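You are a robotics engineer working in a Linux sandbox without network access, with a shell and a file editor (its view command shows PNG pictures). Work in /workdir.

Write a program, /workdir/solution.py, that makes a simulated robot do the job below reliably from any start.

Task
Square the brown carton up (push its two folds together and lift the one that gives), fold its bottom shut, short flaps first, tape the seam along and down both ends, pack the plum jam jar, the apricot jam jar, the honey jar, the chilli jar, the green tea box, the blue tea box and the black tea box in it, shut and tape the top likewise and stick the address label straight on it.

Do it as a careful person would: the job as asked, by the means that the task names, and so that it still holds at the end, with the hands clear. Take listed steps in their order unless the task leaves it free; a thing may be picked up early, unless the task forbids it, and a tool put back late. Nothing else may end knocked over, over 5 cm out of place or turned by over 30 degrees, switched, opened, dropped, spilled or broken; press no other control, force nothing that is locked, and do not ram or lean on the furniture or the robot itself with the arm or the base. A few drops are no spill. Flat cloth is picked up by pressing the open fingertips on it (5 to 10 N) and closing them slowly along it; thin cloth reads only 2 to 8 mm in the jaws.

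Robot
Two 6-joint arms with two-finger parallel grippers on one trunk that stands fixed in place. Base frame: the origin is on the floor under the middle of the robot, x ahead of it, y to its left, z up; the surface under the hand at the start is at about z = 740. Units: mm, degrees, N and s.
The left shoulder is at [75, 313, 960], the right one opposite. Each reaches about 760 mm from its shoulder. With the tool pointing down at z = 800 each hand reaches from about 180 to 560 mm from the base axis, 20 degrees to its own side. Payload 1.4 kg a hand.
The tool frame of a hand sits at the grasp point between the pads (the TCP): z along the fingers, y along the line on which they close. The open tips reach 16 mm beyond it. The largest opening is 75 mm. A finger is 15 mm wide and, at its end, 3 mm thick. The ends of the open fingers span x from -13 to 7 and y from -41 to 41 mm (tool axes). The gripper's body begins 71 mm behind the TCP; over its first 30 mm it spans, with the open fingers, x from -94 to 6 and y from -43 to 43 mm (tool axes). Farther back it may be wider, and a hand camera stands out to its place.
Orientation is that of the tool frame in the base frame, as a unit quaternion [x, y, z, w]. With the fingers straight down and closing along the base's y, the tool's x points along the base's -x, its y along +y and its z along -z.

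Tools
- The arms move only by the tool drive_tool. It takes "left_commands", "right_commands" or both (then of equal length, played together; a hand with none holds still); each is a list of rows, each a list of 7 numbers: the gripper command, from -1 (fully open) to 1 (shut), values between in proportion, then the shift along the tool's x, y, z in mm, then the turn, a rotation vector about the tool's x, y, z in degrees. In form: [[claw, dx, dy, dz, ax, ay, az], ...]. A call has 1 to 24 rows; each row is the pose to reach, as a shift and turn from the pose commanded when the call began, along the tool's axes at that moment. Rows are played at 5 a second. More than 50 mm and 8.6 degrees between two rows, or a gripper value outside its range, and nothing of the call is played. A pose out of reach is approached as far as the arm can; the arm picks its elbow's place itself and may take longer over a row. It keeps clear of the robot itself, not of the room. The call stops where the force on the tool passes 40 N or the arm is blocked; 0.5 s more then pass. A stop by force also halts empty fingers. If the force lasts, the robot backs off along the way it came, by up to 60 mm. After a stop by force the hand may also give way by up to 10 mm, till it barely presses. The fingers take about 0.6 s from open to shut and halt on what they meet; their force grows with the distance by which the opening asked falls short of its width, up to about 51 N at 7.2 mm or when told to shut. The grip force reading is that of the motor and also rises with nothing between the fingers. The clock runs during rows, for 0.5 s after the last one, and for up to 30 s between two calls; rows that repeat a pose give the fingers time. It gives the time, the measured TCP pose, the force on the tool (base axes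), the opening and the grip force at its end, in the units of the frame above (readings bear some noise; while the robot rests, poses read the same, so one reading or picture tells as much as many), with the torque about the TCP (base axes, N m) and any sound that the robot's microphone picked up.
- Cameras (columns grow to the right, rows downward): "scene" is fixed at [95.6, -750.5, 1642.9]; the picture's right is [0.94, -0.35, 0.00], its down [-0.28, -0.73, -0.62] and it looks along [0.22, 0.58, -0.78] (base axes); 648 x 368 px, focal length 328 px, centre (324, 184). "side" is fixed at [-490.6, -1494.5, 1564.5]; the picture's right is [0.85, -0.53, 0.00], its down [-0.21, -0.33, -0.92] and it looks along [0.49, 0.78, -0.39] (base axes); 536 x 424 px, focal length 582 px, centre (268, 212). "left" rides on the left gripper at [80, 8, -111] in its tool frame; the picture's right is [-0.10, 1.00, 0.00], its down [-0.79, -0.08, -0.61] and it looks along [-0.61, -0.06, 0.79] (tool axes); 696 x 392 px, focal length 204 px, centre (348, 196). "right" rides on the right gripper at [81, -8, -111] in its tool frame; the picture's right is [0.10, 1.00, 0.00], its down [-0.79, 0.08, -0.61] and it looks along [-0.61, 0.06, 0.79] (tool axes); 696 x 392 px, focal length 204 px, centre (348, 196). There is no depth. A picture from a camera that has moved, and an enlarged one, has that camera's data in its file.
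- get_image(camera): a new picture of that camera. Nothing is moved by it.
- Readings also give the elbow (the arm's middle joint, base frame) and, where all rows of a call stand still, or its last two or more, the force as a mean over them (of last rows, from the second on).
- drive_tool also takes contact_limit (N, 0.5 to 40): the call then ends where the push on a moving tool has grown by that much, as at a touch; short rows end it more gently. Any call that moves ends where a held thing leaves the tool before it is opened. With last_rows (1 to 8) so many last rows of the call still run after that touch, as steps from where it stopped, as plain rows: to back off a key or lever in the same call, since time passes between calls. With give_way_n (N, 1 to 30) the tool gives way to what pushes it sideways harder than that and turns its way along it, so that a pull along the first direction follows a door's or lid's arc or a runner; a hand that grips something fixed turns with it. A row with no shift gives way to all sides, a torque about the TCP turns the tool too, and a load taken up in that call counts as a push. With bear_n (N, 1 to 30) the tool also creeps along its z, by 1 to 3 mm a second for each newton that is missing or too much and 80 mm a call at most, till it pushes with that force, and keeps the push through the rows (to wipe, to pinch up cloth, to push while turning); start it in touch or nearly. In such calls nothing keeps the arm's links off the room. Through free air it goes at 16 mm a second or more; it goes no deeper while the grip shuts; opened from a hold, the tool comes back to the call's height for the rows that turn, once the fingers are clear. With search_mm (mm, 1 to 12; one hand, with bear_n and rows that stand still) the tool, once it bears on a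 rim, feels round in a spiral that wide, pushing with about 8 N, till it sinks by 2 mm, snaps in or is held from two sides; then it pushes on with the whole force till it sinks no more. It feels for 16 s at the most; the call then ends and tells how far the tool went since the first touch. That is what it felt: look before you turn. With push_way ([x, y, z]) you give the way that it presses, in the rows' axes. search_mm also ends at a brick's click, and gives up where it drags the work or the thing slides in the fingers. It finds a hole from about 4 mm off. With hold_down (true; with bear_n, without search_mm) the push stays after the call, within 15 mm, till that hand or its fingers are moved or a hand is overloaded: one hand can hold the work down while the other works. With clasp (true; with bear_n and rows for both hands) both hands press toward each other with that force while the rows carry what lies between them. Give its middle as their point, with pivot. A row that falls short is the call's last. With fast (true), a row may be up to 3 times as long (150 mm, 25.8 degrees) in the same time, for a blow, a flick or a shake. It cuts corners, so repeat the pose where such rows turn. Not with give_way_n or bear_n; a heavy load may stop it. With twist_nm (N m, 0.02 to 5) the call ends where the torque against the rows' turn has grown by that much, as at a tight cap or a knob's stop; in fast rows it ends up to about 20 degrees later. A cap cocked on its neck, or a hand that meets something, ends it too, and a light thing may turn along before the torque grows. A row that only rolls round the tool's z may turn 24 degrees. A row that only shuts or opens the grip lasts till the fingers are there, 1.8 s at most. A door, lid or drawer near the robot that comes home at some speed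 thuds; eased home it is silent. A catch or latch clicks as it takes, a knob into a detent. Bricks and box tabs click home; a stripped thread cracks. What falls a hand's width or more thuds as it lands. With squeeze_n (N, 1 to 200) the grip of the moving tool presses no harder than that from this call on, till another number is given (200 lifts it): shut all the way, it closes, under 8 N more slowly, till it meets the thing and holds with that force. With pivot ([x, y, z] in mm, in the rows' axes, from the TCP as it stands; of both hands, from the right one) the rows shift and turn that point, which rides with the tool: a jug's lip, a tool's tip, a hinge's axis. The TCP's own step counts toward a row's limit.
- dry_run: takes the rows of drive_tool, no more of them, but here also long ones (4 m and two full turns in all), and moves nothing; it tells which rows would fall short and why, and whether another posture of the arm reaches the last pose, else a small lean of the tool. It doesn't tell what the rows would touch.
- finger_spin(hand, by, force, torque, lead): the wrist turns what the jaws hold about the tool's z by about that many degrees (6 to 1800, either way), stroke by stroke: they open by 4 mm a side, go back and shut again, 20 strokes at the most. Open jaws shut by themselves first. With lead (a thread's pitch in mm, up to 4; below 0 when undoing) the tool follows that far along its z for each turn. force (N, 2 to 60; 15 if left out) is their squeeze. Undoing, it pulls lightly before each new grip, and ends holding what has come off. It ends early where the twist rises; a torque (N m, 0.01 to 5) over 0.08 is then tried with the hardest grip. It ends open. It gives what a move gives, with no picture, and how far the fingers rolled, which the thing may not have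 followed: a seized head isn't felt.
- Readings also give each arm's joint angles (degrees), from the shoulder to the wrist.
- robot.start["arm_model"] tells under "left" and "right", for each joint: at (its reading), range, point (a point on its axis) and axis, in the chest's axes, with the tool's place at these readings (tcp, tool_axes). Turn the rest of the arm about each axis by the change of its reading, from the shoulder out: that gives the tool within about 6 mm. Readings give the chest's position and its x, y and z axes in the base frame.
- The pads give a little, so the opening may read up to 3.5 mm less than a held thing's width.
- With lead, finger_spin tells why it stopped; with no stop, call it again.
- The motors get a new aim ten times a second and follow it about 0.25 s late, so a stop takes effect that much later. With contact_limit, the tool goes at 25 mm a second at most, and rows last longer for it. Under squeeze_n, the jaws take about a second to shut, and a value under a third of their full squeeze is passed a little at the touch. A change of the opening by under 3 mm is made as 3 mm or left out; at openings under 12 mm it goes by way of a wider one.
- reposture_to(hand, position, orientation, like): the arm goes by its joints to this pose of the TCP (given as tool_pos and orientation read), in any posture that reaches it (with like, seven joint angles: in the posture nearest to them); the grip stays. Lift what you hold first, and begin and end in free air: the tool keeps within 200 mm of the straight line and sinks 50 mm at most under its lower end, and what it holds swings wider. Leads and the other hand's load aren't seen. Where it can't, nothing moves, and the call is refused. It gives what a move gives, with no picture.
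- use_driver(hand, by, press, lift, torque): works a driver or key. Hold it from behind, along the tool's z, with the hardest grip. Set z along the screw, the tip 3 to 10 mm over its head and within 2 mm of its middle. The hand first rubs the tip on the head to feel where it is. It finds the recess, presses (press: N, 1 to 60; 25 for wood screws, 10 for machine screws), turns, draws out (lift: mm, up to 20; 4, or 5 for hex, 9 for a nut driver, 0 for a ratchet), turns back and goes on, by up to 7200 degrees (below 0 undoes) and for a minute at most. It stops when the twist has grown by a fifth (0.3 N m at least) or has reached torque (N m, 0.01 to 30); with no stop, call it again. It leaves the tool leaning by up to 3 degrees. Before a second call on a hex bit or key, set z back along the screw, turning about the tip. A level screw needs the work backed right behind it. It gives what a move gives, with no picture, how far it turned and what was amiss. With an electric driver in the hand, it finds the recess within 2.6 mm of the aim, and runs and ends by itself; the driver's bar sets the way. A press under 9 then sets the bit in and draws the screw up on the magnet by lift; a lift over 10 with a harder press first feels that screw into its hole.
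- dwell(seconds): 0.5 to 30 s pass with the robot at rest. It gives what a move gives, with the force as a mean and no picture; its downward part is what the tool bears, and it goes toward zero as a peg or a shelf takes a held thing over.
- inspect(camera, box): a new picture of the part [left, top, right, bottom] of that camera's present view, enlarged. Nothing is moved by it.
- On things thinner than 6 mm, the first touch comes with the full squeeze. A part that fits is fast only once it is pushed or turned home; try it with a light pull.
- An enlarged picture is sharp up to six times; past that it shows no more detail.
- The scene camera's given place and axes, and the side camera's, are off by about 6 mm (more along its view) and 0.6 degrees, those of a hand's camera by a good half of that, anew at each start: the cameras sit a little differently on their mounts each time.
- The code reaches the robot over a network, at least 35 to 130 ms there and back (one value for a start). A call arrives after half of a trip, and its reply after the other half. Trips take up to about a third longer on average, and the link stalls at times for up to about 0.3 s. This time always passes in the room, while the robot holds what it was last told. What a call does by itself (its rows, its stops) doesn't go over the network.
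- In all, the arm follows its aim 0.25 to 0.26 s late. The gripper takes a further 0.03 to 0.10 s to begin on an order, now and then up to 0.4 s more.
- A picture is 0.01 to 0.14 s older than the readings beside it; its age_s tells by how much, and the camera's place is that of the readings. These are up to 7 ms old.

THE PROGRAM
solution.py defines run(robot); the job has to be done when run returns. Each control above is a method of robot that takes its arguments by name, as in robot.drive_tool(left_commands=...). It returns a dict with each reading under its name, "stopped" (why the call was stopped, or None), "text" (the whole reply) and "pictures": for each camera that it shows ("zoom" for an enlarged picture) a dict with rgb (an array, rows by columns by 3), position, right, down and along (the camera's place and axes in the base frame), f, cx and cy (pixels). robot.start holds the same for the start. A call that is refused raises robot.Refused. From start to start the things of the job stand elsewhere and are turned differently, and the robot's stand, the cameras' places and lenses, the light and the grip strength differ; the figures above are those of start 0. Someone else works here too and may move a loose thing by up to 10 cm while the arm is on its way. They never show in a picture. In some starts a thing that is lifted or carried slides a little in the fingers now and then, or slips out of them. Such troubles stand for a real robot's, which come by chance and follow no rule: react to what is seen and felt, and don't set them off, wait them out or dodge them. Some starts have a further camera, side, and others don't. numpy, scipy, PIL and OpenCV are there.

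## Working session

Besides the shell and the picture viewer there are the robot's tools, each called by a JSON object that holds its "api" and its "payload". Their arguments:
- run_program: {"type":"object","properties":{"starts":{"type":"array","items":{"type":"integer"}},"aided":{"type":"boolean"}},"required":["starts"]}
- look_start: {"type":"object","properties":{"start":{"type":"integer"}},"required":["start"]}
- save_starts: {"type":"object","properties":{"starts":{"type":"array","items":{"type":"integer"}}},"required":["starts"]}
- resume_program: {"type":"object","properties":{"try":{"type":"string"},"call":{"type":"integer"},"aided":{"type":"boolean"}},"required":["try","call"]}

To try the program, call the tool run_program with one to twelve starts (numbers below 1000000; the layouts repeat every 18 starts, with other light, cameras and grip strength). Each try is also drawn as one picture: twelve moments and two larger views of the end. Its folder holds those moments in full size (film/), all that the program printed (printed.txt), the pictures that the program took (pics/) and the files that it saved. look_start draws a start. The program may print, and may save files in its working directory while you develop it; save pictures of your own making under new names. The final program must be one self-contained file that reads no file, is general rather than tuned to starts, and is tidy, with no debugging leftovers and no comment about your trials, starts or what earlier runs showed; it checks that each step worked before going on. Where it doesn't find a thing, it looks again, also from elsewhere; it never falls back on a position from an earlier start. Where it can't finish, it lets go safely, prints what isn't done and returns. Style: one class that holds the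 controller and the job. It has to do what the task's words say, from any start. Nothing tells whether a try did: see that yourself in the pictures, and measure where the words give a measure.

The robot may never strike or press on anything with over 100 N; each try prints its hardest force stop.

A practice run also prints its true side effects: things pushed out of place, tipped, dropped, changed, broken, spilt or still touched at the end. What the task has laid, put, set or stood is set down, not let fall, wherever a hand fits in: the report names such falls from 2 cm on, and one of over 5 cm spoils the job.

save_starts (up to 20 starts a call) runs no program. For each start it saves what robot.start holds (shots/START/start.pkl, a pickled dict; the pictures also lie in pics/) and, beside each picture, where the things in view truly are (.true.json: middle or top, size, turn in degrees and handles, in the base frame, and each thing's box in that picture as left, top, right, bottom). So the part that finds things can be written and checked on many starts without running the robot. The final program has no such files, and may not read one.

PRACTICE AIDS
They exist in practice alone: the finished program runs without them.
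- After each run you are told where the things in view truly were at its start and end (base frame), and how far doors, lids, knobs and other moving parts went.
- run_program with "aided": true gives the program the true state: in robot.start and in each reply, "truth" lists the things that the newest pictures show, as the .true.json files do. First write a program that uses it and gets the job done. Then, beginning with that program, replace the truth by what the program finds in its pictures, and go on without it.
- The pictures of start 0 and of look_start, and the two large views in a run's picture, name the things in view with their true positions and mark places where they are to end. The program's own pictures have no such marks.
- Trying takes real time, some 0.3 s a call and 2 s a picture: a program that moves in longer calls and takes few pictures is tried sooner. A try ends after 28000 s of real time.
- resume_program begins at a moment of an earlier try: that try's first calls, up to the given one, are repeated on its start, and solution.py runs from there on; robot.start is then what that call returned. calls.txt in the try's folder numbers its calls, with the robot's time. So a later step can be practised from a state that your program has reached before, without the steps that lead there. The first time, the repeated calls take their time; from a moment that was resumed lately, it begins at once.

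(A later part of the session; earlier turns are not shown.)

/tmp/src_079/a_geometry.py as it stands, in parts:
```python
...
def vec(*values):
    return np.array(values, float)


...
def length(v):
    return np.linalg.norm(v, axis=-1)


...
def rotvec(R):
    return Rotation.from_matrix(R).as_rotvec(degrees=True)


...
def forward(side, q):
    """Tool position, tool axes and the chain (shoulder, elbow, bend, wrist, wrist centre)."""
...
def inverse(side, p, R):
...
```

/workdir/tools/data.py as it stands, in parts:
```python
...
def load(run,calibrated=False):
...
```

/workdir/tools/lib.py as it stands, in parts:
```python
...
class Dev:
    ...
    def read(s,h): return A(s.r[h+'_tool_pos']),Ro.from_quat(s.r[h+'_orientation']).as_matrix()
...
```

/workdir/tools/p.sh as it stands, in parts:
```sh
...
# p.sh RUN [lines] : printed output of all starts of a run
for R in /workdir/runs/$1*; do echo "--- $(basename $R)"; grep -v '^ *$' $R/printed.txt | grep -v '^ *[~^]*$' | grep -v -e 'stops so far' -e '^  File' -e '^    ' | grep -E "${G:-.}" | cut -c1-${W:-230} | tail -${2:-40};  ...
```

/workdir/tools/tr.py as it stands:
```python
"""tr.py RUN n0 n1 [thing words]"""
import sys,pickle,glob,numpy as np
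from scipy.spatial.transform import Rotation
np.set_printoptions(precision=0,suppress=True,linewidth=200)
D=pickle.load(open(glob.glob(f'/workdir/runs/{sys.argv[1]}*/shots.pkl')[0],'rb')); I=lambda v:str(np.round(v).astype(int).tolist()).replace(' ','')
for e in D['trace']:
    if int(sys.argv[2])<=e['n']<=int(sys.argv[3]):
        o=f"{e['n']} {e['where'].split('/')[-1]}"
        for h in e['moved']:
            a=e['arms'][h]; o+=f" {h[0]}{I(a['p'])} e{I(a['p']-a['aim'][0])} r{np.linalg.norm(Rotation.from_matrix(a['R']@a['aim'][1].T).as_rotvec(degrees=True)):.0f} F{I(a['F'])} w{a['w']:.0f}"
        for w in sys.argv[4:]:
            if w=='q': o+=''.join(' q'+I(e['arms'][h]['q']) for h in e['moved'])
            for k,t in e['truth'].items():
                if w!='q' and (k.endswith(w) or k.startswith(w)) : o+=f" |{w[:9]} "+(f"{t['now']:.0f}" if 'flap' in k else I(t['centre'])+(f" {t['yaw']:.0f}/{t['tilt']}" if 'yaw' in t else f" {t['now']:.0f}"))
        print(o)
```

```bash
cd /workdir; cat > tools/gapat.py <<'E'
import sys,pickle,glob,numpy as np
exec(open('/workdir/src/a_geometry.py').read())
np.set_printoptions(precision=0,suppress=True,linewidth=200)
lim=float(sys.argv[2])
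for f in sorted(glob.glob(f'/workdir/runs/{sys.argv[1]}*/shots.pkl')):
    D=pickle.load(open(f,'rb')); print(f.split('/')[3])
    for e in D['trace']:
        for h,side in (('left',-1),('right',1)):
            a=e['arms'][h]; p,R=forward(side,a['q'])[:2]; c=a['command']
            g=length(c[0]-p); F=length(vec(*a['F']))
            if g-float(sys.argv[3])*F>lim: print('  ',e['n'],e['where'],h[0],f'gap {g:.0f} F {F:.0f} rot {length(rotvec(c[1]@R.T)):.0f}',c[0]-p,a['q'],inverse(side,c[0],c[1])-a['q'])
E
python tools/gapat.py 082_start96 30 3.75 | head -50; python tools/gapat.py 082_start99 30 3.75 | head -30;  python tools/gapat.py 082_start90 30 3.75 | head -30
```

```text
082_start96
   253 fold_bottom/fold_near_bottom_flap:1755 l gap 45 F 4 rot 10 [-14.   7. -42.] [ 37.  19. 153. -78.  73.  70.] [ 0.  2.  2.  6. -1.  1.]
   254 fold_near_bottom_flap/settle:874 l gap 45 F 3 rot 10 [-14.   7. -42.] [ 37.  19. 153. -78.  73.  70.] [ 0.  1.  1.  7. -1.  1.]
   255 fold_bottom/fold_near_bottom_flap:1756 l gap 43 F 3 rot 9 [-14.   6. -40.] [ 37.  19. 153. -78.  73.  72.] [ 0.  1.  1.  6. -1. -1.]
   271 fold_bottom/shut_far_flap:1724 l gap 131 F 22 rot 25 [-72.  50. -97.] [ 47.  12. 107.  18. 100.   6.] [ 0.  7.  5. 12. -5.  2.]
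   272 fold_bottom/shut_far_flap:1725 l gap 127 F 21 rot 24 [-72.  48. -92.] [ 47.  13. 108.  17. 100.   5.] [ 0.  7.  5. 12. -6.  3.]
   273 photos/move:971 l gap 127 F 21 rot 25 [-72.  49. -92.] [ 47.  13. 108.  17. 100.   5.] [ 0.  7.  5. 12. -6.  3.]
   275 photos/move:971 l gap 127 F 22 rot 25 [-72.  49. -92.] [ 47.  13. 108.  17. 100.   5.] [ 0.  7.  5. 12. -6.  3.]
   277 take_gun/move:971 l gap 127 F 21 rot 25 [-72.  49. -92.] [ 47.  13. 108.  17. 101.   5.] [ 0.  7.  5. 12. -6.  3.]
   278 take_gun/move:971 l gap 127 F 22 rot 25 [-72.  49. -92.] [ 47.  13. 108.  17. 101.   5.] [ 0.  7.  5. 12. -6.  3.]
   280 start_tape/take_gun:1842 l gap 127 F 21 rot 25 [-72.  49. -92.] [ 47.  13. 108.  17. 101.   5.] [ 0.  7.  5. 12. -6.  3.]
   281 take_gun/take:1297 l gap 127 F 21 rot 25 [-72.  49. -92.] [ 47.  13. 108.  17. 101.   5.] [ 0.  7.  5. 12. -6.  3.]
   282 take/jaws:881 l gap 127 F 21 rot 25 [-72.  49. -92.] [ 47.  13. 108.  17. 101.   5.] [ 0.  7.  5. 12. -6.  3.]
   283 take/jaws:881 l gap 127 F 20 rot 25 [-72.  49. -92.] [ 47.  13. 108.  17. 101.   5.] [ 0.  7.  5. 12. -6.  3.]
   284 take_gun/take:1304 l gap 127 F 21 rot 25 [-72.  49. -92.] [ 47.  13. 108.  17. 101.   5.] [ 0.  7.  5. 12. -6.  3.]
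   285 start_tape/move:971 l gap 140 F 7 rot 27 [ -77.   52. -105.] [ 47.  12. 107.  16. 101.   5.] [ 0.  8.  6. 13. -6.  3.]
   285 start_tape/move:971 r gap 76 F 4 rot 14 [ 9.  5. 75.] [ -8.  30.  72.  20.  50. -40.] [ 0. -4. -1. -7. -1. -1.]
   286 recover/recover:2077 l gap 142 F 5 rot 27 [ -79.   52. -106.] [ 47.  12. 107.  16. 101.   5.] [ 0.  8.  6. 14. -6.  3.]
   286 recover/recover:2077 r gap 51 F 5 rot 7 [ 1. -0. 51.] [-10.  27.  70.  24.  48. -43.] [-0. -2. -4.  0. -1. -2.]
   287 recover/resume:822 l gap 144 F 5 rot 28 [ -81.   52. -107.] [ 47.  12. 107.  15. 102.   5.] [ 0.  8.  6. 14. -7.  3.]
   288 recover/move:971 l gap 144 F 5 rot 28 [ -81.   52. -108.] [ 47.  12. 107.  15. 102.   5.] [ 0.  8.  6. 14. -7.  3.]
   289 recover/put:1314 l gap 145 F 4 rot 28 [ -81.   52. -108.] [ 47.  12. 107.  15. 102.   5.] [ 0.  8.  6. 14. -7.  3.]
   290 put/settle:874 l gap 145 F 4 rot 28 [ -81.   52. -108.] [ 47.  12. 107.  15. 102.   5.] [ 0.  8.  6. 14. -7.  3.]
   291 recover/put:1316 l gap 145 F 3 rot 28 [ -81.   52. -108.] [ 47.  12. 107.  15. 102.   5.] [ 0.  8.  6. 14. -7.  3.]
   292 recover/put:1320 l gap 145 F 3 rot 28 [ -81.   52. -108.] [ 47.  12. 107.  15. 102.   5.] [ 0.  8.  6. 14. -7.  3.]
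   293 put/jaws:881 l gap 145 F 4 rot 28 [ -81.   52. -108.] [ 47.  12. 107.  15. 102.   5.] [ 0.  8.  6. 14. -7.  3.]
   294 recover/put:1323 l gap 145 F 5 rot 28 [ -81.   52. -108.] [ 47.  12. 107.  15. 102.   5.] [ 0.  8.  6. 14. -7.  3.]
   295 stay/move:971 l gap 145 F 4 rot 28 [ -81.   52. -109.] [ 47.  12. 107.  15. 102.   5.] [ 0.  8.  6. 14. -7.  3.]
   296 take_gun/move:971 l gap 146 F 4 rot 28 [ -81.   53. -109.] [ 47.  12. 107.  15. 102.   5.] [ 0.  8.  6. 14. -7.  3.]
   298 start_tape/take_gun:1842 l gap 146 F 4 rot 28 [ -81.   52. -109.] [ 47.  12. 107.  15. 102.   5.] [ 0.  8.  6. 14. -7.  3.]
   299 take_gun/settle:874 l gap 146 F 4 rot 28 [ -81.   52. -109.] [ 47.  12. 107.  15. 102.   5.] [ 0.  8.  6. 14. -7.  3.]
   300 take_gun/take:1297 l gap 146 F 4 rot 28 [ -81.   52. -109.] [ 47.  12. 107.  15. 102.   5.] [ 0.  8.  6. 14. -7.  3.]
   301 take/jaws:881 l gap 146 F 3 rot 28 [ -81.   52. -109.] [ 47.  12. 107.  15. 102.   5.] [ 0.  8.  6. 14. -7.  3.]
   302 take/jaws:881 l gap 146 F 4 rot 28 [ -81.   52. -109.] [ 47.  12. 107.  15. 102.   5.] [ 0.  8.  6. 14. -7.  3.]
   303 take_gun/take:1304 l gap 146 F 3 rot 28 [ -82.   52. -109.] [ 47.  12. 107.  15. 102.   5.] [ 0.  8.  6. 14. -7.  3.]
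   304 start_tape/move:971 l gap 148 F 3 rot 29 [ -84.   51. -111.] [ 47.  12. 107.  15. 102.   5.] [ 0.  8.  6. 14. -8.  3.]
   304 start_tape/move:971 r gap 83 F 3 rot 15 [13.  4. 82.] [ -7.  28.  78.  15.  50. -41.] [ 0. -4. -2. -8. -1. -1.]
   305 recover/recover:2077 l gap 148 F 3 rot 29 [ -84.   51. -111.] [ 47.  12. 107.  15. 103.   5.] [ 0.  8.  6. 14. -8.  3.]
   306 recover/resume:822 l gap 148 F 3 rot 29 [ -84.   51. -111.] [ 47.  12. 107.  15. 103.   5.] [ 0.  8.  6. 14. -8.  3.]
   307 recover/move:971 l gap 149 F 2 rot 29 [ -84.   51. -112.] [ 47.  12. 107.  15. 103.   5.] [ 0.  8.  6. 14. -8.  3.]
   308 recover/put:1314 l gap 149 F 2 rot 29 [ -84.   51. -112.] [ 47.  12. 107.  15. 103.   5.] [ 0.  8.  6. 14. -8.  3.]
   309 put/settle:874 l gap 149 F 2 rot 29 [ -84.   51. -112.] [ 47.  12. 107.  15. 103.   5.] [ 0.  8.  6. 14. -8.  3.]
   310 recover/put:1316 l gap 149 F 2 rot 29 [ -85.   51. -112.] [ 47.  12. 107.  15. 103.   5.] [ 0.  8.  6. 14. -8.  3.]
   311 recover/put:1320 l gap 150 F 3 rot 29 [ -85.   51. -112.] [ 47.  12. 107.  15. 103.   5.] [ 0.  8.  6. 14. -8.  3.]
   312 put/jaws:881 l gap 150 F 1 rot 29 [ -85.   51. -112.] [ 47.  12. 107.  15. 103.   5.] [ 0.  8.  6. 14. -8.  3.]
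   313 recover/put:1323 l gap 150 F 2 rot 29 [ -85.   51. -112.] [ 47.  12. 107.  15. 103.   5.] [ 0.  8.  6. 14. -8.  3.]
   314 stay/move:971 l gap 150 F 1 rot 29 [ -85.   51. -112.] [ 47.  12. 107.  15. 103.   5.] [ 0.  8.  6. 14. -8.  3.]
   315 take_gun/move:971 l gap 150 F 1 rot 29 [ -85.   51. -113.] [ 47.  12. 107.  15. 103.   5.] [ 0.  8.  6. 15. -8.  3.]
   317 start_tape/take_gun:1842 l gap 150 F 1 rot 29 [ -85.   51. -113.] [ 47.  12. 107.  15. 103.   5.] [ 0.  8.  6. 15. -8.  3.]
   318 take_gun/take:1297 l gap 150 F 2 rot 29 [ -85.   51. -113.] [ 47.  12. 107.  15. 103.   5.] [ 0.  8.  6. 15. -8.  3.]
082_start99
   254 fold_bottom/shut_far_flap:1724 l gap 118 F 22 rot 22 [-52.  58. -89.] [ 49.  12. 108.  17.  99.   8.] [ 0.  7.  5. 11.  0.  1.]
   255 fold_bottom/shut_far_flap:1725 l gap 118 F 22 rot 22 [-52.  57. -89.] [ 49.  12. 108.  17.  99.   8.] [ 0.  7.  5. 11.  0.  1.]
   256 photos/move:971 l gap 118 F 20 rot 22 [-52.  57. -89.] [ 49.  12. 108.  17.  99.   8.] [ 0.  7.  5. 11.  0.  1.]
   258 photos/move:971 l gap 118 F 22 rot 22 [-52.  57. -89.] [ 49.  12. 108.  17.  99.   9.] [ 0.  7.  5. 11. -0.  1.]
   260 take_gun/move:971 l gap 118 F 21 rot 22 [-52.  57. -89.] [ 49.  12. 108.  17.  99.   9.] [ 0.  7.  5. 11. -0.  1.]
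   262 start_tape/take_gun:1842 l gap 118 F 21 rot 22 [-52.  57. -89.] [ 49.  12. 108.  17.  99.   8.] [ 0.  7.  5. 11. -0.  1.]
   263 take_gun/settle:874 l gap 118 F 20 rot 22 [-52.  57. -89.] [ 49.  12. 108.  17.  99.   8.] [ 0.  7.  5. 11. -0.  1.]
   264 take_gun/take:1297 l gap 118 F 21 rot 22 [-52.  57. -89.] [ 49.  12. 108.  17.  99.   8.] [ 0.  7.  5. 11. -0.  1.]
   265 take/settle:874 l gap 118 F 21 rot 22 [-52.  57. -89.] [ 49.  12. 108.  17.  99.   9.] [ 0.  7.  5. 11. -0.  1.]
   266 take/jaws:881 l gap 118 F 20 rot 23 [-52.  57. -89.] [ 49.  12. 108.  17.  99.   9.] [ 0.  7.  5. 11. -0.  1.]
   267 take/jaws:881 l gap 118 F 21 rot 23 [-52.  57. -89.] [ 49.  12. 108.  17.  99.   9.] [ 0.  7.  5. 11. -0.  1.]
   268 take_gun/take:1304 l gap 118 F 21 rot 23 [-52.  57. -89.] [ 49.  12. 108.  17.  99.   9.] [ 0.  7.  5. 11. -0.  1.]
   269 start_tape/move:971 l gap 118 F 22 rot 23 [-53.  58. -89.] [ 49.  12. 108.  17.  99.   9.] [ 0.  7.  5. 11. -0.  0.]
   270 start_tape/move:971 l gap 120 F 20 rot 23 [-53.  59. -90.] [ 49.  12. 108.  17.  99.   9.] [ 0.  7.  5. 11. -0.  0.]
   271 start_tape/move:971 l gap 120 F 21 rot 23 [-53.  59. -90.] [ 49.  12. 108.  17.  99.   9.] [ 0.  7.  5. 11. -0.  0.]
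   273 guarded/start_tape:1912 l gap 120 F 21 rot 23 [-53.  59. -90.] [ 49.  12. 108.  17.  99.   9.] [ 0.  7.  5. 11. -0.  0.]
   273 guarded/start_tape:1912 r gap 52 F 6 rot 9 [-3.  4. 52.] [  0.  26.  89. -12.  34. -11.] [ 0. -4. -0. -5. -0.  0.]
   274 start_tape/settle:874 l gap 120 F 20 rot 23 [-53.  59. -90.] [ 49.  12. 108.  17.  99.   9.] [ 0.  7.  5. 11. -0.  0.]
   275 start_tape/settle:874 l gap 120 F 21 rot 23 [-53.  59. -90.] [ 49.  12. 108.  17.  99.   9.] [ 0.  7.  5. 11. -0.  0.]
   275 start_tape/settle:874 r gap 47 F 5 rot 8 [-7.  6. 46.] [  1.  25.  90. -14.  33. -11.] [ 0. -3. -0. -4. -2. -0.]
   276 guarded/start_tape:1914 l gap 120 F 22 rot 23 [-53.  58. -90.] [ 49.  12. 108.  17.  99.   9.] [ 0.  7.  5. 11. -0.  0.]
   277 seal/tape:1929 l gap 120 F 22 rot 23 [-53.  59. -90.] [ 49.  12. 108.  17.  99.   9.] [ 0.  7.  5. 11. -0.  0.]
   277 seal/tape:1929 r gap 54 F 6 rot 6 [-17.  14.  49.] [  2.  21.  87.  -6.  36. -10.] [ 1. -4. -2. -1. -2.  3.]
   278 seal/tape:1929 l gap 120 F 22 rot 23 [-53.  59. -90.] [ 49.  12. 108.  17.  99.   9.] [ 0.  7.  5. 11. -0.  0.]
   278 seal/tape:1929 r gap 53 F 5 rot 6 [-18.  13.  48.] [  2.  21.  86.  -6.  36. -10.] [ 1. -4. -2. -1. -3.  2.]
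   279 seal/tape:1929 l gap 120 F 21 rot 23 [-53.  59. -90.] [ 49.  12. 108.  17.  99.   9.] [ 0.  7.  5. 11. -0.  0.]
   279 seal/tape:1929 r gap 53 F 6 rot 6 [-18.  14.  48.] [  2.  21.  85.  -4.  36. -10.] [ 1. -4. -2. -1. -3.  3.]
   280 seal/tape:1929 l gap 120 F 20 rot 23 [-53.  59. -90.] [ 49.  12. 108.  17.  99.   9.] [ 0.  7.  5. 11. -0.  0.]
   281 seal/tape:1929 l gap 120 F 21 rot 23 [-53.  59. -90.] [ 49.  12. 108.  17.  99.   9.] [ 0.  7.  5. 11. -0.  0.]
082_start90
   178 prise_open/push:1483 r gap 38 F 1 rot 6 [-15.  34.  -4.] [-14.  33. 120.  12.  66. -25.] [ 8. -3.  7. -6.  7.  5.]
   309 photos/move:971 l gap 111 F 21 rot 21 [-54.  55. -80.] [ 48.  11. 110.  20.  98.  10.] [-0.  6.  5. 10. -1.  1.]
   311 take_gun/move:971 l gap 111 F 21 rot 21 [-54.  55. -80.] [ 48.  11. 110.  20.  98.  10.] [-0.  6.  5. 10. -1.  1.]
   312 take_gun/move:971 l gap 111 F 22 rot 21 [-54.  55. -80.] [ 48.  11. 110.  20.  98.  10.] [-0.  6.  5. 10. -1.  1.]
   314 start_tape/take_gun:1842 l gap 111 F 21 rot 21 [-54.  55. -80.] [ 48.  11. 110.  20.  98.  10.] [-0.  6.  5. 10. -1.  1.]
   315 take_gun/settle:874 l gap 111 F 21 rot 21 [-54.  55. -80.] [ 48.  11. 110.  20.  98.  10.] [-0.  6.  5. 10. -1.  1.]
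   316 take_gun/take:1297 l gap 111 F 21 rot 21 [-55.  55. -80.] [ 48.  11. 110.  20.  98.  10.] [-0.  6.  5. 10. -1.  1.]
   317 take/settle:874 l gap 111 F 22 rot 21 [-55.  55. -80.] [ 48.  11. 110.  20.  98.  10.] [-0.  6.  5. 10. -1.  1.]
   318 take/jaws:881 l gap 111 F 21 rot 21 [-55.  55. -80.] [ 48.  11. 110.  20.  98.  10.] [-0.  6.  5. 10. -1.  1.]
   319 take/jaws:881 l gap 111 F 21 rot 21 [-55.  55. -80.] [ 48.  11. 110.  20.  98.  10.] [-0.  6.  5. 10. -1.  1.]
   321 start_tape/move:971 r gap 56 F 4 rot 9 [ 8.  6. 55.] [ -5.  36.  65.  28.  52. -44.] [ 0. -4. -0. -5. -1. -0.]
   322 start_tape/move:971 l gap 112 F 21 rot 21 [-55.  56. -80.] [ 48.  11. 110.  20.  98.  10.] [-0.  6.  5. 10. -1.  1.]
   322 start_tape/move:971 r gap 49 F 4 rot 9 [-8.  3. 49.] [ -0.  26.  68.  12.  34. -17.] [ 0. -3. -1. -5. -2. -0.]
   324 guarded/start_tape:1912 l gap 112 F 21 rot 21 [-55.  56. -80.] [ 48.  11. 110.  20.  98.  10.] [-0.  6.  5. 10. -1.  1.]
   326 start_tape/settle:874 l gap 112 F 22 rot 21 [-55.  56. -80.] [ 48.  11. 110.  20.  98.  10.] [-0.  6.  5. 10. -1.  1.]
   328 seal/tape:1929 l gap 112 F 21 rot 21 [-55.  56. -80.] [ 48.  11. 110.  20.  98.  10.] [-0.  6.  5. 10. -1.  1.]
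   330 seal/tape:1929 l gap 112 F 21 rot 21 [-55.  56. -80.] [ 48.  11. 110.  20.  98.  10.] [-0.  6.  5. 10. -1.  1.]
   331 seal/tape:1929 l gap 112 F 21 rot 21 [-55.  56. -80.] [ 48.  11. 110.  20.  98.  10.] [-0.  6.  5. 10. -1.  1.]
   333 seal/tape:1932 l gap 112 F 20 rot 22 [-55.  56. -80.] [ 48.  11. 110.  20.  98.  10.] [-0.  6.  5. 11. -1.  1.]
   334 seal/tape:1933 l gap 112 F 22 rot 22 [-55.  56. -80.] [ 48.  11. 110.  20.  98.  10.] [-0.  6.  5. 11. -1.  1.]
   613 fold_top/shut_far_flap:1724 l gap 116 F 23 rot 22 [-66.  62. -73.] [ 47.  18. 123.  -1.  97.   9.] [ 0.  6.  4. 11. -1.  1.]
   614 fold_top/shut_far_flap:1724 l gap 117 F 22 rot 22 [-66.  63. -73.] [ 47.  18. 123.  -1.  97.   9.] [ 0.  6.  4. 11. -1.  1.]
   615 fold_top/shut_far_flap:1725 l gap 117 F 23 rot 22 [-66.  63. -73.] [ 47.  18. 123.  -1.  97.   9.] [ 0.  6.  4. 11. -1.  1.]
   616 photos/move:971 l gap 117 F 23 rot 22 [-66.  63. -73.] [ 47.  18. 123.  -1.  97.   9.] [ 0.  6.  4. 11. -1.  1.]
   618 photos/move:971 l gap 117 F 22 rot 22 [-66.  63. -73.] [ 47.  18. 123.  -1.  97.   9.] [ 0.  6.  4. 12. -1.  1.]
   620 take_gun/move:971 l gap 117 F 22 rot 22 [-66.  63. -73.] [ 47.  18. 124.  -1.  98.   9.] [ 0.  6.  4. 12. -1.  1.]
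   622 start_tape/take_gun:1842 l gap 117 F 23 rot 22 [-66.  63. -73.] [ 47.  18. 124.  -1.  98.   9.] [ 0.  6.  4. 12. -1.  1.]
   623 take_gun/settle:874 l gap 117 F 22 rot 22 [-66.  63. -73.] [ 47.  18. 124.  -1.  98.   9.] [ 0.  6.  4. 12. -1.  1.]
   624 take_gun/take:1297 l gap 117 F 23 rot 22 [-66.  63. -73.] [ 47.  18. 124.  -1.  98.   9.] [ 0.  6.  4. 12. -1.  1.]Traceback (most recent call last):
  File "/workdir/tools/gapat.py", line 11, in <module>
    if g-float(sys.argv[3])*F>lim: print('  ',e['n'],e['where'],h[0],f'gap {g:.0f} F {F:.0f} rot {length(rotvec(c[1]@R.T)):.0f}',c[0]-p,a['q'],inverse(side,c[0],c[1])-a['q'])
                                   ~~~~~^^^^^^^^^^^^^^^^^^^^^^^^^^^^^^^^^^^^^^^^^^^^^^^^^^^^^^^^^^^^^^^^^^^^^^^^^^^^^^^^^^^^^^^^^^^^^^^^^^^^^^^^^^^^^^^^^^^^^^^^^^^^^^^^^^^^^^
BrokenPipeError: [Errno 32] Broken pipe
Exception ignored on flushing sys.stdout:
BrokenPipeError: [Errno 32] Broken pipe
```

```bash
cd /workdir; cat > tools/stops.py <<'E'
import sys,pickle,glob,re,numpy as np
exec(open('/workdir/src/a_geometry.py').read())
np.set_printoptions(precision=1,suppress=True,linewidth=200)
for run in sys.argv[1:]:
  for f in sorted(glob.glob(f'/workdir/runs/{run}*/shots.pkl')):
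    txt=open(f.replace('shots.pkl','printed.txt')).read()
    S=re.findall(r'## (\d+) (stopped in row.{0,60})',txt)
    if not S: continue
    T=pickle.load(open(f,'rb'))['trace']
    for n,why in S[:3]:
        k=[i for i,e in enumerate(T) if e['n']==int(n)][0]
        if len(T[k]['moved'])!=1: continue
        h='left' if T[k]['moved'][0]=='right' else 'right'; side=-1 if h=='left' else 1
        a=T[k-1]['arms'][h]; g=a['command'][0]-forward(side,a['q'])[0]
        print(f.split('/')[3],n,why[11:62],'| idle',h,'gap',g.round(),'F',[int(length(vec(*e['arms'][h]['F']))) for e in T[k-1:k+3]],'moved',(T[min(k+2,len(T)-1)]['arms'][h]['p']-a['p']).round())
E
python tools/stops.py 073 077 082 071 | cut -c1-200; python - <<'E'
import pickle,numpy as np
exec(open('/workdir/src/a_geometry.py').read())
np.set_printoptions(precision=1,suppress=True,linewidth=200)
T=pickle.load(open('/workdir/runs/082_start99/shots.pkl','rb'))['trace']
for e in T:
    if e['n'] in (565,566,567,568,569,580,581): a=e['arms']['right']; print(e['n'],a['p'],a['q'],inverse(1,*a['command'][:2]),a['F'])
E
```

```text
073_start61 579 row 8 (left hand): the held thing left the tool; th | idle right gap [2. 2. 1.] F [1, 0, 0, 1] moved [-0. -0. -0.]
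073_start62 256 row 5 (left hand): the held thing left the tool; th | idle left gap [ -6.   5. -23.] F [1, 1, 1, 1] moved [-17.  19.  25.]
073_start62 426 row 5 (right hand): the held thing left the tool; t | idle left gap [-4.  2. -1.] F [1, 0, 0, 0] moved [ 2.  0. 50.]
073_start63 307 row 24 (right hand): the arm was blocked; the comma | idle left gap [-5.  4. -2.] F [1, 0, 0, 0] moved [ 0.  0. 51.]
077_start68 479 row 1 (left hand): the held thing left the tool; th | idle right gap [0. 1. 2.] F [0, 0, 0, 0] moved [-0. -0. -0.]
077_start71 408 row 3 (left hand): the held thing left the tool; th | idle right gap [2. 1. 4.] F [0, 0, 1, 0] moved [ 0. -0. -0.]
077_start71 803 row 24 (right hand): the arm was blocked; the comma | idle left gap [-73.  58. -88.] F [23, 7, 5, 5] moved [ 6. -2. 11.]
077_start75 679 row 14 (right hand): the held thing left the tool;  | idle left gap [-1.  0.  3.] F [0, 0, 0, 0] moved [ 0. -0.  0.]
077_start77 508 row 5 (left hand): the held thing left the tool; th | idle right gap [-3.  2. -1.] F [0, 1, 0, 0] moved [0. 0. 0.]
082_start83 348 row 3 (left hand): the held thing left the tool; th | idle right gap [2. 3. 6.] F [0, 1, 0, 0] moved [-0. -0. -0.]
082_start91 670 row 4 (right hand): the held thing left the tool; t | idle left gap [-1.  1.  2.] F [1, 1, 0, 1] moved [-4. -4. 43.]
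082_start95 409 row 1 (left hand): the held thing left the tool; th | idle right gap [1. 3. 2.] F [0, 0, 1, 0] moved [ 0. -0. -0.]
082_start96 285 row 24 (right hand): the arm was blocked; the comma | idle left gap [-72.  49. -92.] F [20, 6, 5, 4] moved [ 8. -3. 15.]
082_start96 304 row 24 (right hand): the arm was blocked; the comma | idle left gap [ -82.   52. -109.] F [3, 3, 2, 3] moved [3. 1. 2.]
082_start96 323 row 24 (right hand): the arm was blocked; the comma | idle left gap [ -85.   51. -113.] F [2, 1, 1, 1] moved [1. 1. 1.]
082_start99 566 row 10 (right hand): the arm was blocked; the comma | idle right gap [-5.  5. -9.] F [2, 2, 4, 3] moved [ -7.  -2. -64.]
071_start47 130 row 11 (right hand): the held thing left the tool;  | idle left gap [-4.  0.  1.] F [0, 1, 0, 1] moved [ 0. -0. 49.]
071_start49 620 row 4 (right hand): the held thing left the tool; t | idle left gap [-7.  1. -0.] F [1, 1] moved [-0. -0. -0.]
071_start53 134 row 2 (right hand): the force on the tool passed it | idle left gap [-2. -5. -8.] F [0, 2, 2, 1] moved [ 3. 21. 46.]
565 [ 567.  -138.7  983.1] [ 15.6  56.3  21.3  74.2  71.5 -38.2] [ 16.   56.4  23.   74.1  70.7 -38.9] [-2.5, 0.0, -1.4]
566 [ 557.  -141.2  923.1] [ 15.5  59.3  28.6  72.1  71.2 -38.6] [ 16.   56.4  23.   74.1  70.7 -38.9] [1.9, 0.9, 0.1]
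567 [ 559.6 -140.6  919.6] [ 15.5  60.2  27.6  72.   71.2 -38.6] [ 16.   56.4  23.   74.1  70.7 -38.9] [3.8, 2.2, -0.2]
568 [ 559.6 -140.6  919.6] [ 15.5  60.2  27.6  72.   71.2 -38.6] [ 16.   56.4  23.   74.1  70.7 -38.9] [3.5, 0.9, 1.2]
569 [ 559.7 -140.5  919.4] [ 15.5  59.4  29.2  71.   71.3 -38.5] [ 16.   56.4  23.   74.1  70.7 -38.9] [4.2, 0.7, 0.5]
580 [ 564.4 -138.3  982.2] [ 15.7  54.3  25.4  72.2  71.8 -37.3] [ 15.9  55.7  24.4  73.5  70.9 -38.3] [-5.0, -0.6, -1.9]
581 [ 559.9 -139.2  968.5] [ 15.7  54.6  27.7  72.1  71.6 -37.6] [ 15.9  55.7  24.4  73.5  70.9 -38.3] [-8.9, -2.3, -4.4]
```

```bash
cd /workdir; cat > tools/gapat.py <<'E'
import sys,pickle,glob,numpy as np,collections
exec(open('/workdir/src/a_geometry.py').read())
np.set_printoptions(precision=0,suppress=True,linewidth=200)
R=collections.defaultdict(list)
for f in sorted(glob.glob(f'/workdir/runs/{sys.argv[1]}*/shots.pkl')):
    T=pickle.load(open(f,'rb'))['trace']; st=f.split('/')[3][-2:]
    for k,e in enumerate(T):
        if st=='96' and e['n']>285 and 'left' in e['moved']: continue
        for h in e['moved']:
            side=-1 if h=='left' else 1
            a=e['arms'][h]; p=forward(side,a['q'])[0]; c=a['command']
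            g=length(c[0]-p); F=length(vec(*a['F']))
            mid=k+1<len(T) and T[k+1]['where']==e['where'] and length(a['p']-a['aim'][0])>30
            R[(e['where'],h[0],'mid' if mid else 'end')].append((round(g-3.75*F),round(g),round(F),st,e['n']))
for k,v in sorted(R.items(),key=lambda kv:-max(kv[1])[0])[:16]:
    v.sort(reverse=True); seen=set(); o=[]
    for x in v:
        if x[3] not in seen: seen.add(x[3]); o.append(x)
    print(k,len(v),*[f'{x[0]}({x[1]},{x[2]})@{x[3]}/{x[4]}' for x in o[:6]])
E
python tools/gapat.py 082; python tools/gapat.py 077
```

```text
('pack_next/move:971', 'l', 'end') 86 229(233,1)@95/409 7(12,1)@94/530 4(8,1)@92/430 3(13,3)@89/430 3(12,2)@80/495 3(7,1)@90/510
('crease_short_flaps/move:971', 'l', 'end') 29 164(169,1)@99/566 2(10,2)@91/206 2(9,2)@96/223 2(8,2)@92/193 -1(9,3)@97/206 -1(9,3)@95/190
('fold_top/crease_short_flaps:1689', 'r', 'end') 15 118(127,3)@80/693 17(44,7)@99/585 14(35,6)@89/538 11(34,6)@94/598 9(35,7)@93/587 8(33,7)@91/548
('label_carton/take_label:2002', 'r', 'end') 11 103(111,2)@91/670 9(15,2)@99/705 8(12,1)@93/707 6(13,2)@94/716 6(12,2)@90/713 6(11,1)@97/682
('fold_top/crease_short_flaps:1689', 'l', 'end') 15 92(105,3)@80/620 30(48,5)@99/585 27(52,7)@89/538 26(49,6)@93/587 25(47,6)@83/531 25(45,5)@90/594
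('start_tape/move:971', 'r', 'end') 38 83(91,2)@96/485 43(65,6)@83/568 43(64,6)@97/271 43(61,5)@89/275 41(62,6)@80/312 34(52,5)@91/303
('recover/recover:2077', 'r', 'end') 23 55(67,3)@96/625 37(51,4)@99/570 18(24,2)@80/659 9(12,1)@90/183 7(10,1)@83/626 5(12,2)@91/249
('fold_top/shut_far_flap:1724', 'l', 'end') 21 51(127,20)@92/554 50(128,21)@99/602 43(122,21)@83/551 42(121,21)@95/574 40(122,22)@91/568 39(121,22)@97/578
('start_tape/move:971', 'r', 'mid') 28 49(68,5)@97/270 44(69,7)@83/567 43(65,6)@89/274 40(57,4)@80/311 39(56,4)@90/321 38(60,6)@96/541
('fold_bottom/shut_far_flap:1724', 'l', 'end') 12 48(131,22)@96/271 42(118,20)@83/223 41(117,20)@80/295 37(118,22)@99/254 37(114,21)@97/254 35(121,23)@89/256
('recover/jaws:881', 'r', 'end') 9 42(58,4)@99/569 3(6,1)@80/658 -2(3,2)@93/179 -2(1,1)@91/674 -5(4,2)@83/625 -16(1,4)@90/182
('slide/clasp:1544', 'l', 'end') 15 42(78,10)@94/678 36(75,10)@83/707 35(74,10)@95/637 35(72,10)@90/674 34(72,10)@91/629 33(76,11)@93/667
('start_tape/settle:874', 'r', 'end') 42 41(61,5)@94/287 37(61,6)@97/274 37(60,6)@91/306 36(57,6)@96/649 31(48,5)@92/262 30(47,5)@99/275
('seal/tape:1929', 'r', 'end') 126 41(57,4)@83/580 34(53,5)@99/278 34(51,4)@95/601 34(50,4)@93/322 32(52,5)@97/276 31(49,5)@89/286
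('fold_bottom/fold_near_bottom_flap:1754', 'l', 'end') 14 39(95,15)@91/236 32(96,17)@80/223 28(46,5)@96/252 25(43,5)@83/204 24(44,5)@89/237 24(42,5)@99/235
('prise_open/push:1483', 'r', 'end') 49 38(71,9)@89/156 34(73,10)@91/141 34(38,1)@90/178 28(67,10)@92/141 18(56,10)@95/144 18(53,9)@93/161
('pack_next/move:964', 'l', 'end') 79 300(302,1)@77/508 12(21,3)@74/354 8(16,2)@72/435 5(10,1)@76/606 5(10,1)@70/513 4(8,1)@75/434
('seal/tape:1873', 'l', 'end') 25 151(157,2)@71/856 -2(7,2)@74/272 -7(6,3)@69/260 -7(5,3)@70/303 -7(5,3)@68/607 -9(6,4)@75/626
('ready_gun/move:964', 'r', 'end') 27 79(89,3)@71/803 43(64,5)@68/250 35(51,4)@67/261 35(48,3)@73/254 32(51,5)@70/616 31(47,4)@72/611
('lay_gun/move:964', 'r', 'end') 48 63(71,2)@75/679 13(33,5)@72/673 13(23,3)@68/658 11(31,5)@69/656 10(30,5)@76/788 10(22,3)@71/605
('seal/tape:1875', 'r', 'end') 24 63(73,3)@71/685 9(17,2)@72/316 8(19,3)@76/353 8(18,3)@68/265 8(16,2)@75/305 7(19,3)@67/277
('fold_top/shut_far_flap:1676', 'l', 'end') 24 51(125,20)@74/553 46(128,22)@71/558 46(127,22)@69/557 36(120,22)@73/518 35(120,23)@68/575 35(118,22)@70/600
('tape/settle:868', 'r', 'end') 38 50(70,5)@71/579 31(49,5)@75/292 30(47,5)@74/262 29(48,5)@70/294 28(46,5)@69/249 28(44,4)@67/264
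('ready_gun/move:964', 'r', 'mid') 27 47(65,5)@71/575 38(55,5)@72/299 25(43,5)@68/592 24(45,6)@70/615 23(42,5)@73/253 15(35,5)@76/336
('slide/clasp:1524', 'l', 'end') 13 42(76,9)@77/644 42(75,9)@75/659 42(75,9)@68/638 39(78,10)@76/769 38(75,10)@72/654 38(74,10)@70/659
('recover/recover:2014', 'r', 'end') 14 41(61,5)@71/690 2(9,2)@75/681 2(7,1)@76/248 1(7,2)@77/146 0(6,2)@70/201 -1(6,2)@66/135
('prise_open/push:1464', 'r', 'end') 49 41(76,9)@71/138 33(72,10)@73/142 28(63,9)@74/140 27(67,11)@68/153 26(63,10)@67/143 22(59,10)@69/128
('fold_bottom/shut_far_flap:1676', 'l', 'end') 11 40(122,22)@69/229 40(121,22)@71/240 35(115,21)@74/242 35(114,21)@77/261 32(115,22)@68/234 30(112,22)@75/271
('seal/tape:1868', 'r', 'end') 142 38(58,5)@71/853 32(49,4)@69/257 31(49,5)@68/603 31(48,5)@70/298 31(45,4)@74/267 31(44,4)@73/545
('seal/tape:1866', 'r', 'end') 25 36(68,9)@71/581 31(63,9)@77/282 27(61,9)@74/264 25(60,9)@69/251 25(60,9)@67/265 25(59,9)@73/259
('take_good/settle:868', 'l', 'end') 84 34(45,3)@69/488 15(17,1)@76/618 11(18,2)@75/522 9(13,1)@67/389 8(15,2)@77/486 7(11,1)@73/441
('lay_gun/move:964', 'r', 'mid') 43 34(56,6)@76/734 21(41,6)@69/274 12(32,5)@70/316 12(21,2)@73/279 11(33,6)@68/620 9(28,5)@74/636
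```

```bash
cd /workdir
grep -n "except\|suppress" src/[a-k]*.py; python tools/tr.py 082_start80 222 234 "back bottom flap" "front bottom flap" "carton right wall" | cut -c1-210; python tools/tr.py 082_start91 235 246 "back bottom flap" "front bottom flap" "carton right wall" | cut -c1-210; python tools/tr.py 082_start92 221 231 "back bottom flap" "front bottom flap" "carton right wall" | cut -c1-210; grep -h "carton \[" runs/082_start91/printed.txt | sed -n 3,7p | cut -c1-170
```

```text
src/a_geometry.py:7:from contextlib import suppress
src/c_motion.py:95:        except self.robot.Refused as refusal:
src/dev.py:4:np.set_printoptions(precision=1, suppress=True, linewidth=200)
src/dev.py:62:        except KeyError: return ''
src/dev.py:83:            except RuntimeError as e:
src/dev.py:100:    except Exception: print(traceback.format_exc()[-1500:]); d.show('FAIL'); d.mark('fail')
src/f_goods.py:118:        except RuntimeError:
src/h_tape.py:137:        with suppress(RuntimeError):
src/j_job.py:14:            with suppress(RuntimeError):
src/j_job.py:46:            except RuntimeError as trouble:
src/j_job.py:71:        except RuntimeError as trouble:
src/j_job.py:72:            with suppress(RuntimeError):
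222 fold_near_bottom_flap:1750 l[336,-40,1013] e[20,0,39] r11 F[2,3,6] w4 r[466,-83,1017] e[0,-1,3] r0 F[-4,-2,-2] w0 |back bott -0 |front bot 20 |carton ri [546,-143,918] 92
223 fold_near_bottom_flap:1754 l[336,-24,999] e[10,1,52] r16 F[-4,4,16] w17 |back bott -1 |front bot 23 |carton ri [532,-146,911] 92
224 fold_near_bottom_flap:1755 r[447,-116,997] e[2,7,2] r1 F[2,2,2] w75 |back bott -1 |front bot 24 |carton ri [510,-164,902] 92
225 settle:874 r[444,-120,993] e[-1,3,-2] r1 F[4,3,2] w75 |back bott -1 |front bot 26 |carton ri [505,-168,899] 92
226 fold_near_bottom_flap:1756 r[449,-119,968] e[4,4,3] r2 F[1,1,2] w75 |back bott -1 |front bot 31 |carton ri [495,-175,894] 92
227 fold_near_bottom_flap:1757 l[326,-32,985] e[0,-6,37] r9 F[-1,0,1] w20 |back bott -1 |front bot 29 |carton ri [496,-168,876] 92
228 fold_near_bottom_flap:1758 l[290,8,1000] e[4,-8,32] r4 F[1,-3,1] w18 |back bott -1 |front bot 22 |carton ri [463,-129,883] 91
229 fold_bottom:1770 r[436,-126,927] e[-10,-6,-19] r4 F[3,0,8] w75 |front bot 28 |carton ri [453,-132,876] 92
230 pinch_flap:1711 l[346,97,1012] e[0,-3,3] r1 F[-1,-1,-1] w60 |front bot 13 |carton ri [448,-128,876] 92
231 settle:874 l[346,101,1009] e[0,1,0] r1 F[0,-1,-1] w60 |front bot 13 |carton ri [448,-128,876] 92
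232 pinch_flap:1712 l[392,68,985] e[0,2,-6] r1 F[0,1,-1] w60 |back bott -0 |carton ri [448,-128,876] 92
233 jaws:881 l[394,67,988] e[1,1,-3] r1 F[-1,2,0] w0 |back bott -0 |carton ri [448,-128,876] 92
234 jaws:881 l[394,67,989] e[2,1,-2] r1 F[-1,2,0] w25 |back bott -0 |carton ri [448,-128,876] 92
235 fold_near_bottom_flap:1750 l[334,-40,1011] e[18,0,36] r11 F[2,2,6] w3 r[466,-82,1017] e[-1,0,3] r0 F[-4,-1,-2] w0 |back bott -0 |front bot 21 |carton ri [530,-160,919] 92
236 fold_near_bottom_flap:1754 l[345,-19,1000] e[18,6,53] r19 F[0,4,14] w13 |back bott -1 |front bot 26 |carton ri [534,-166,945] 92
237 fold_near_bottom_flap:1755 r[452,-106,1000] e[7,17,5] r4 F[3,5,2] w75 |back bott -1 |front bot 28 |carton ri [491,-198,937] 92
238 settle:874 r[447,-122,991] e[2,1,-3] r1 F[2,1,-1] w75 |back bott -1 |front bot 50 |carton ri [462,-210,928] 92
239 fold_near_bottom_flap:1756 r[449,-127,956] e[5,-4,-9] r1 F[0,1,1] w75 |back bott -1 |front bot 68 |carton ri [455,-198,880] 90
240 fold_near_bottom_flap:1757 l[326,-30,964] e[0,-4,15] r3 F[-1,0,0] w18 |back bott -1 |front bot 52 |carton ri [464,-199,876] 90
241 fold_near_bottom_flap:1758 l[289,12,986] e[4,-4,19] r3 F[2,-2,1] w18 |back bott -2 |front bot 34 |carton ri [420,-169,882] 89
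242 fold_bottom:1770 r[455,-124,941] e[9,-4,-5] r2 F[0,-1,10] w75 |back bott -7 |front bot 36 |carton ri [429,-163,880] 89
243 pinch_flap:1711 l[346,100,1010] e[0,0,2] r1 F[0,0,-3] w60 |back bott -5 |carton ri [433,-162,883] 90
244 pinch_flap:1712 l[390,68,985] e[-3,2,-6] r1 F[-1,1,-2] w60 |back bott -5 |carton ri [433,-162,883] 90
245 jaws:881 l[391,66,988] e[-1,1,-3] r1 F[-1,2,0] w0 |back bott -5 |carton ri [433,-162,883] 90
246 jaws:881 l[391,66,989] e[-1,0,-2] r0 F[0,1,0] w25 |back bott -5 |carton ri [433,-162,883] 90
221 free_short_flaps:1706 r[437,-99,1011] e[1,-2,-3] r1 F[3,1,2] w0 |back bott -1 |front bot 40 |carton ri [437,-177,879] 92
222 fold_near_bottom_flap:1750 l[318,-40,975] e[2,1,1] r1 F[0,2,3] w3 r[467,-83,1017] e[0,-1,3] r0 F[-4,-1,-1] w0 |back bott -1 |front bot 41 |carton ri [516,-140,877] 92
223 fold_near_bottom_flap:1754 l[329,-24,947] e[2,1,0] r1 F[1,-1,5] w3 |back bott -1 |front bot 71 |carton ri [517,-139,878] 92
224 fold_near_bottom_flap:1755 r[443,-126,994] e[-2,-3,-1] r1 F[3,1,1] w75 |back bott -1 |front bot 71 |carton ri [517,-139,878] 92
225 settle:874 r[446,-121,991] e[1,2,-4] r1 F[4,0,1] w75 |back bott -1 |front bot 71 |carton ri [516,-139,878] 92
226 fold_near_bottom_flap:1756 r[442,-121,964] e[-3,2,-1] r1 F[1,0,7] w75 |back bott -1 |front bot 72 |carton ri [517,-137,876] 92
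227 fold_near_bottom_flap:1757 l[327,-26,951] e[1,0,2] r0 F[0,0,-3] w18 |back bott -1 |front bot 72 |carton ri [518,-136,876] 92
228 fold_near_bottom_flap:1758 l[288,16,977] e[2,0,9] r4 F[0,-1,0] w18 |back bott -1 |front bot 67 |carton ri [520,-123,876] 89
229 fold_bottom:1770 r[443,-109,947] e[-3,11,1] r2 F[-1,1,16] w75 |back bott -1 |front bot 90 |carton ri [518,-124,876] 89
230 pinch_flap:1711 l[347,99,1010] e[1,-1,2] r1 F[0,0,-2] w60 |back bott -1 |front bot 90 |carton ri [518,-124,876] 89
231 pinch_flap:1712 l[392,68,986] e[-1,2,-5] r1 F[0,2,1] w60 |back bott -1 |front bot 90 |carton ri [518,-124,876] 89
  [156|43] carton [377  38  -1   4   1   1   3  -1] d=[14 -9 -2] s=0.95 k=0/2 true [372.  36. 828.] yaw -2 wall 94 bb0 fb1 lb0 rb0 bt0 ft0 lt1 rt0
  [169|45] carton [446 -78  -3   3   0  -1   3   0] d=[ -9 -23  -3] s=0.92 k=0/1 true [441. -80. 828.] yaw -4 wall 94 bb0 fb1 lb0 rb0 bt0 ft0 lt1 rt0
  [184|47] carton [490 -39  10   0  -1   0  -2   3] d=[75 16  0] s=0.92 k=0/3 true [420. -66. 896.] yaw 9 wall 90 bb0 fb1 lb0 rb0 bt0 ft1 lt1 rt0
  [204|49] carton [422 -50  12   1   0   1  -1   3] d=[7 5 2] s=0.89 k=0/1 true [413. -50. 876.] yaw 10 wall 92 bb0 fb1 lb1 rb-1 bt0 ft1 lt1 rt0
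  [220|51] carton [420 -52  11   3  69  70  -1  -1] d=[-2 -2 -1] s=0.83 k=0/1 true [413. -52. 876.] yaw 10 wall 91 bb0 fb1 lb71 rb70 bt0 ft1 lt1 rt0
```

```bash
cd /workdir; for a in "80 211 221" "91 224 234" "92 211 221"; do set -- $a; python tools/tr.py 082_start$1 $2 $3 "front bottom flap" "left bottom flap" "right bottom flap" "carton right wall" | grep -v jaws | sed 's/bott//g; s/|carton ri//' | cut -c1-190; echo; done
```

```text
211 hold_short_flaps:1697 l[411,28,920] e[-6,4,-10] r3 F[-1,0,3] w50 |front bot 0 |left  110 |right bot 71
212 settle:874 r[446,-73,998] e[5,-3,1] r1 F[0,-1,-2] w75 |front bot 0 |left  111 |right bot 71
213 hold_short_flaps:1699 r[435,-61,933] e[-4,-10,-6] r3 F[0,-2,2] w75 |front bot 0 |left  111 |right bot 96
214 hold_short_flaps:1703 l[408,89,1007] e[1,-1,0] r1 F[0,0,-2] w50 r[434,-59,934] e[-5,-7,-7] r2 F[-1,-1,0] w75 |front bot 0 |left  72 |right bot 96  [445,-162,876] 90
215 pinch_flap:1711 l[317,95,1006] e[-3,2,-2] r1 F[1,0,2] w60 |front bot 0 |left  72 |right bot 96  [445,-162,876] 90
216 settle:874 l[320,91,1011] e[1,-2,3] r1 F[2,0,0] w60 |front bot 0 |left  72 |right bot 96  [445,-162,876] 90
217 pinch_flap:1712 l[327,35,992] e[-1,-1,1] r0 F[-1,0,0] w60 |front bot 0 |left  72 |right bot 96  [445,-162,876] 90
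220 pinch_flap:1715 l[389,39,1001] e[19,-4,27] r15 F[-3,3,10] w4 |front bot 17 |left  73 |right bot 98  [472,-158,883] 92
221 free_short_flaps:1706 r[446,-99,1010] e[1,-4,-4] r1 F[3,2,1] w0 |front bot 18 |left  74 |right bot 98  [468,-160,887] 92

224 hold_short_flaps:1697 l[402,28,920] e[-4,4,-11] r2 F[1,-1,3] w50 |front bot 1 |left  110 |right bot 70
225 settle:874 r[435,-67,996] e[1,2,-1] r0 F[0,0,-1] w75 |front bot 1 |left  110 |right bot 70
226 hold_short_flaps:1699 r[429,-59,933] e[-1,-10,-6] r2 F[0,-1,1] w75 |front bot 1 |left  110 |right bot 97
227 hold_short_flaps:1703 l[398,90,1008] e[5,-1,1] r1 F[0,-1,-1] w50 r[429,-56,934] e[-2,-6,-7] r2 F[-2,-2,0] w75 |front bot 1 |left  74 |right bot 96  [434,-172,876] 91
228 pinch_flap:1711 l[302,90,1006] e[-3,2,-3] r1 F[1,0,0] w60 |front bot 1 |left  74 |right bot 96  [434,-172,876] 91
229 settle:874 l[307,86,1013] e[2,-2,5] r1 F[1,0,1] w60 |front bot 1 |left  74 |right bot 96  [434,-172,876] 91
230 pinch_flap:1712 l[312,33,986] e[-4,0,-5] r1 F[-1,1,0] w60 |front bot 1 |left  74 |right bot 96  [434,-172,876] 91
233 pinch_flap:1715 l[382,41,999] e[24,0,24] r15 F[-4,5,10] w4 |front bot 17 |left  74 |right bot 96  [464,-168,884] 92
234 free_short_flaps:1706 r[440,-96,1010] e[1,-3,-4] r1 F[4,2,1] w0 |front bot 18 |left  75 |right bot 96  [451,-175,891] 92

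211 hold_short_flaps:1697 l[402,27,920] e[-3,4,-11] r2 F[0,-1,3] w50 |front bot 0 |left  110 |right bot 72
212 settle:874 r[433,-73,997] e[1,-2,0] r0 F[1,1,-1] w75 |front bot 0 |left  110 |right bot 72
213 hold_short_flaps:1699 r[425,-60,932] e[-3,-8,-7] r3 F[0,-1,3] w75 |front bot 0 |left  110 |right bot 99
214 hold_short_flaps:1703 l[397,88,1007] e[3,-1,0] r0 F[0,-1,-2] w50 r[424,-58,932] e[-4,-5,-9] r2 F[0,-2,1] w75 |front bot 0 |left  82 |right bot 99  [433,-178,876] 90
215 pinch_flap:1711 l[302,91,1005] e[-3,2,-3] r1 F[2,0,0] w60 |front bot 0 |left  82 |right bot 99  [433,-178,876] 90
216 settle:874 l[308,87,1014] e[3,-2,6] r1 F[2,0,1] w60 |front bot 0 |left  82 |right bot 99  [433,-178,876] 90
217 pinch_flap:1712 l[314,32,988] e[-1,0,-3] r1 F[-1,1,0] w60 |front bot 0 |left  82 |right bot 99  [433,-178,876] 90
220 pinch_flap:1715 l[360,37,975] e[3,-3,1] r3 F[-1,-1,4] w3 |front bot 39 |left  84 |right bot 100
221 free_short_flaps:1706 r[437,-99,1011] e[1,-2,-3] r1 F[3,1,2] w0 |front bot 40 |left  84 |right bot 89  [437,-177,879] 92
```

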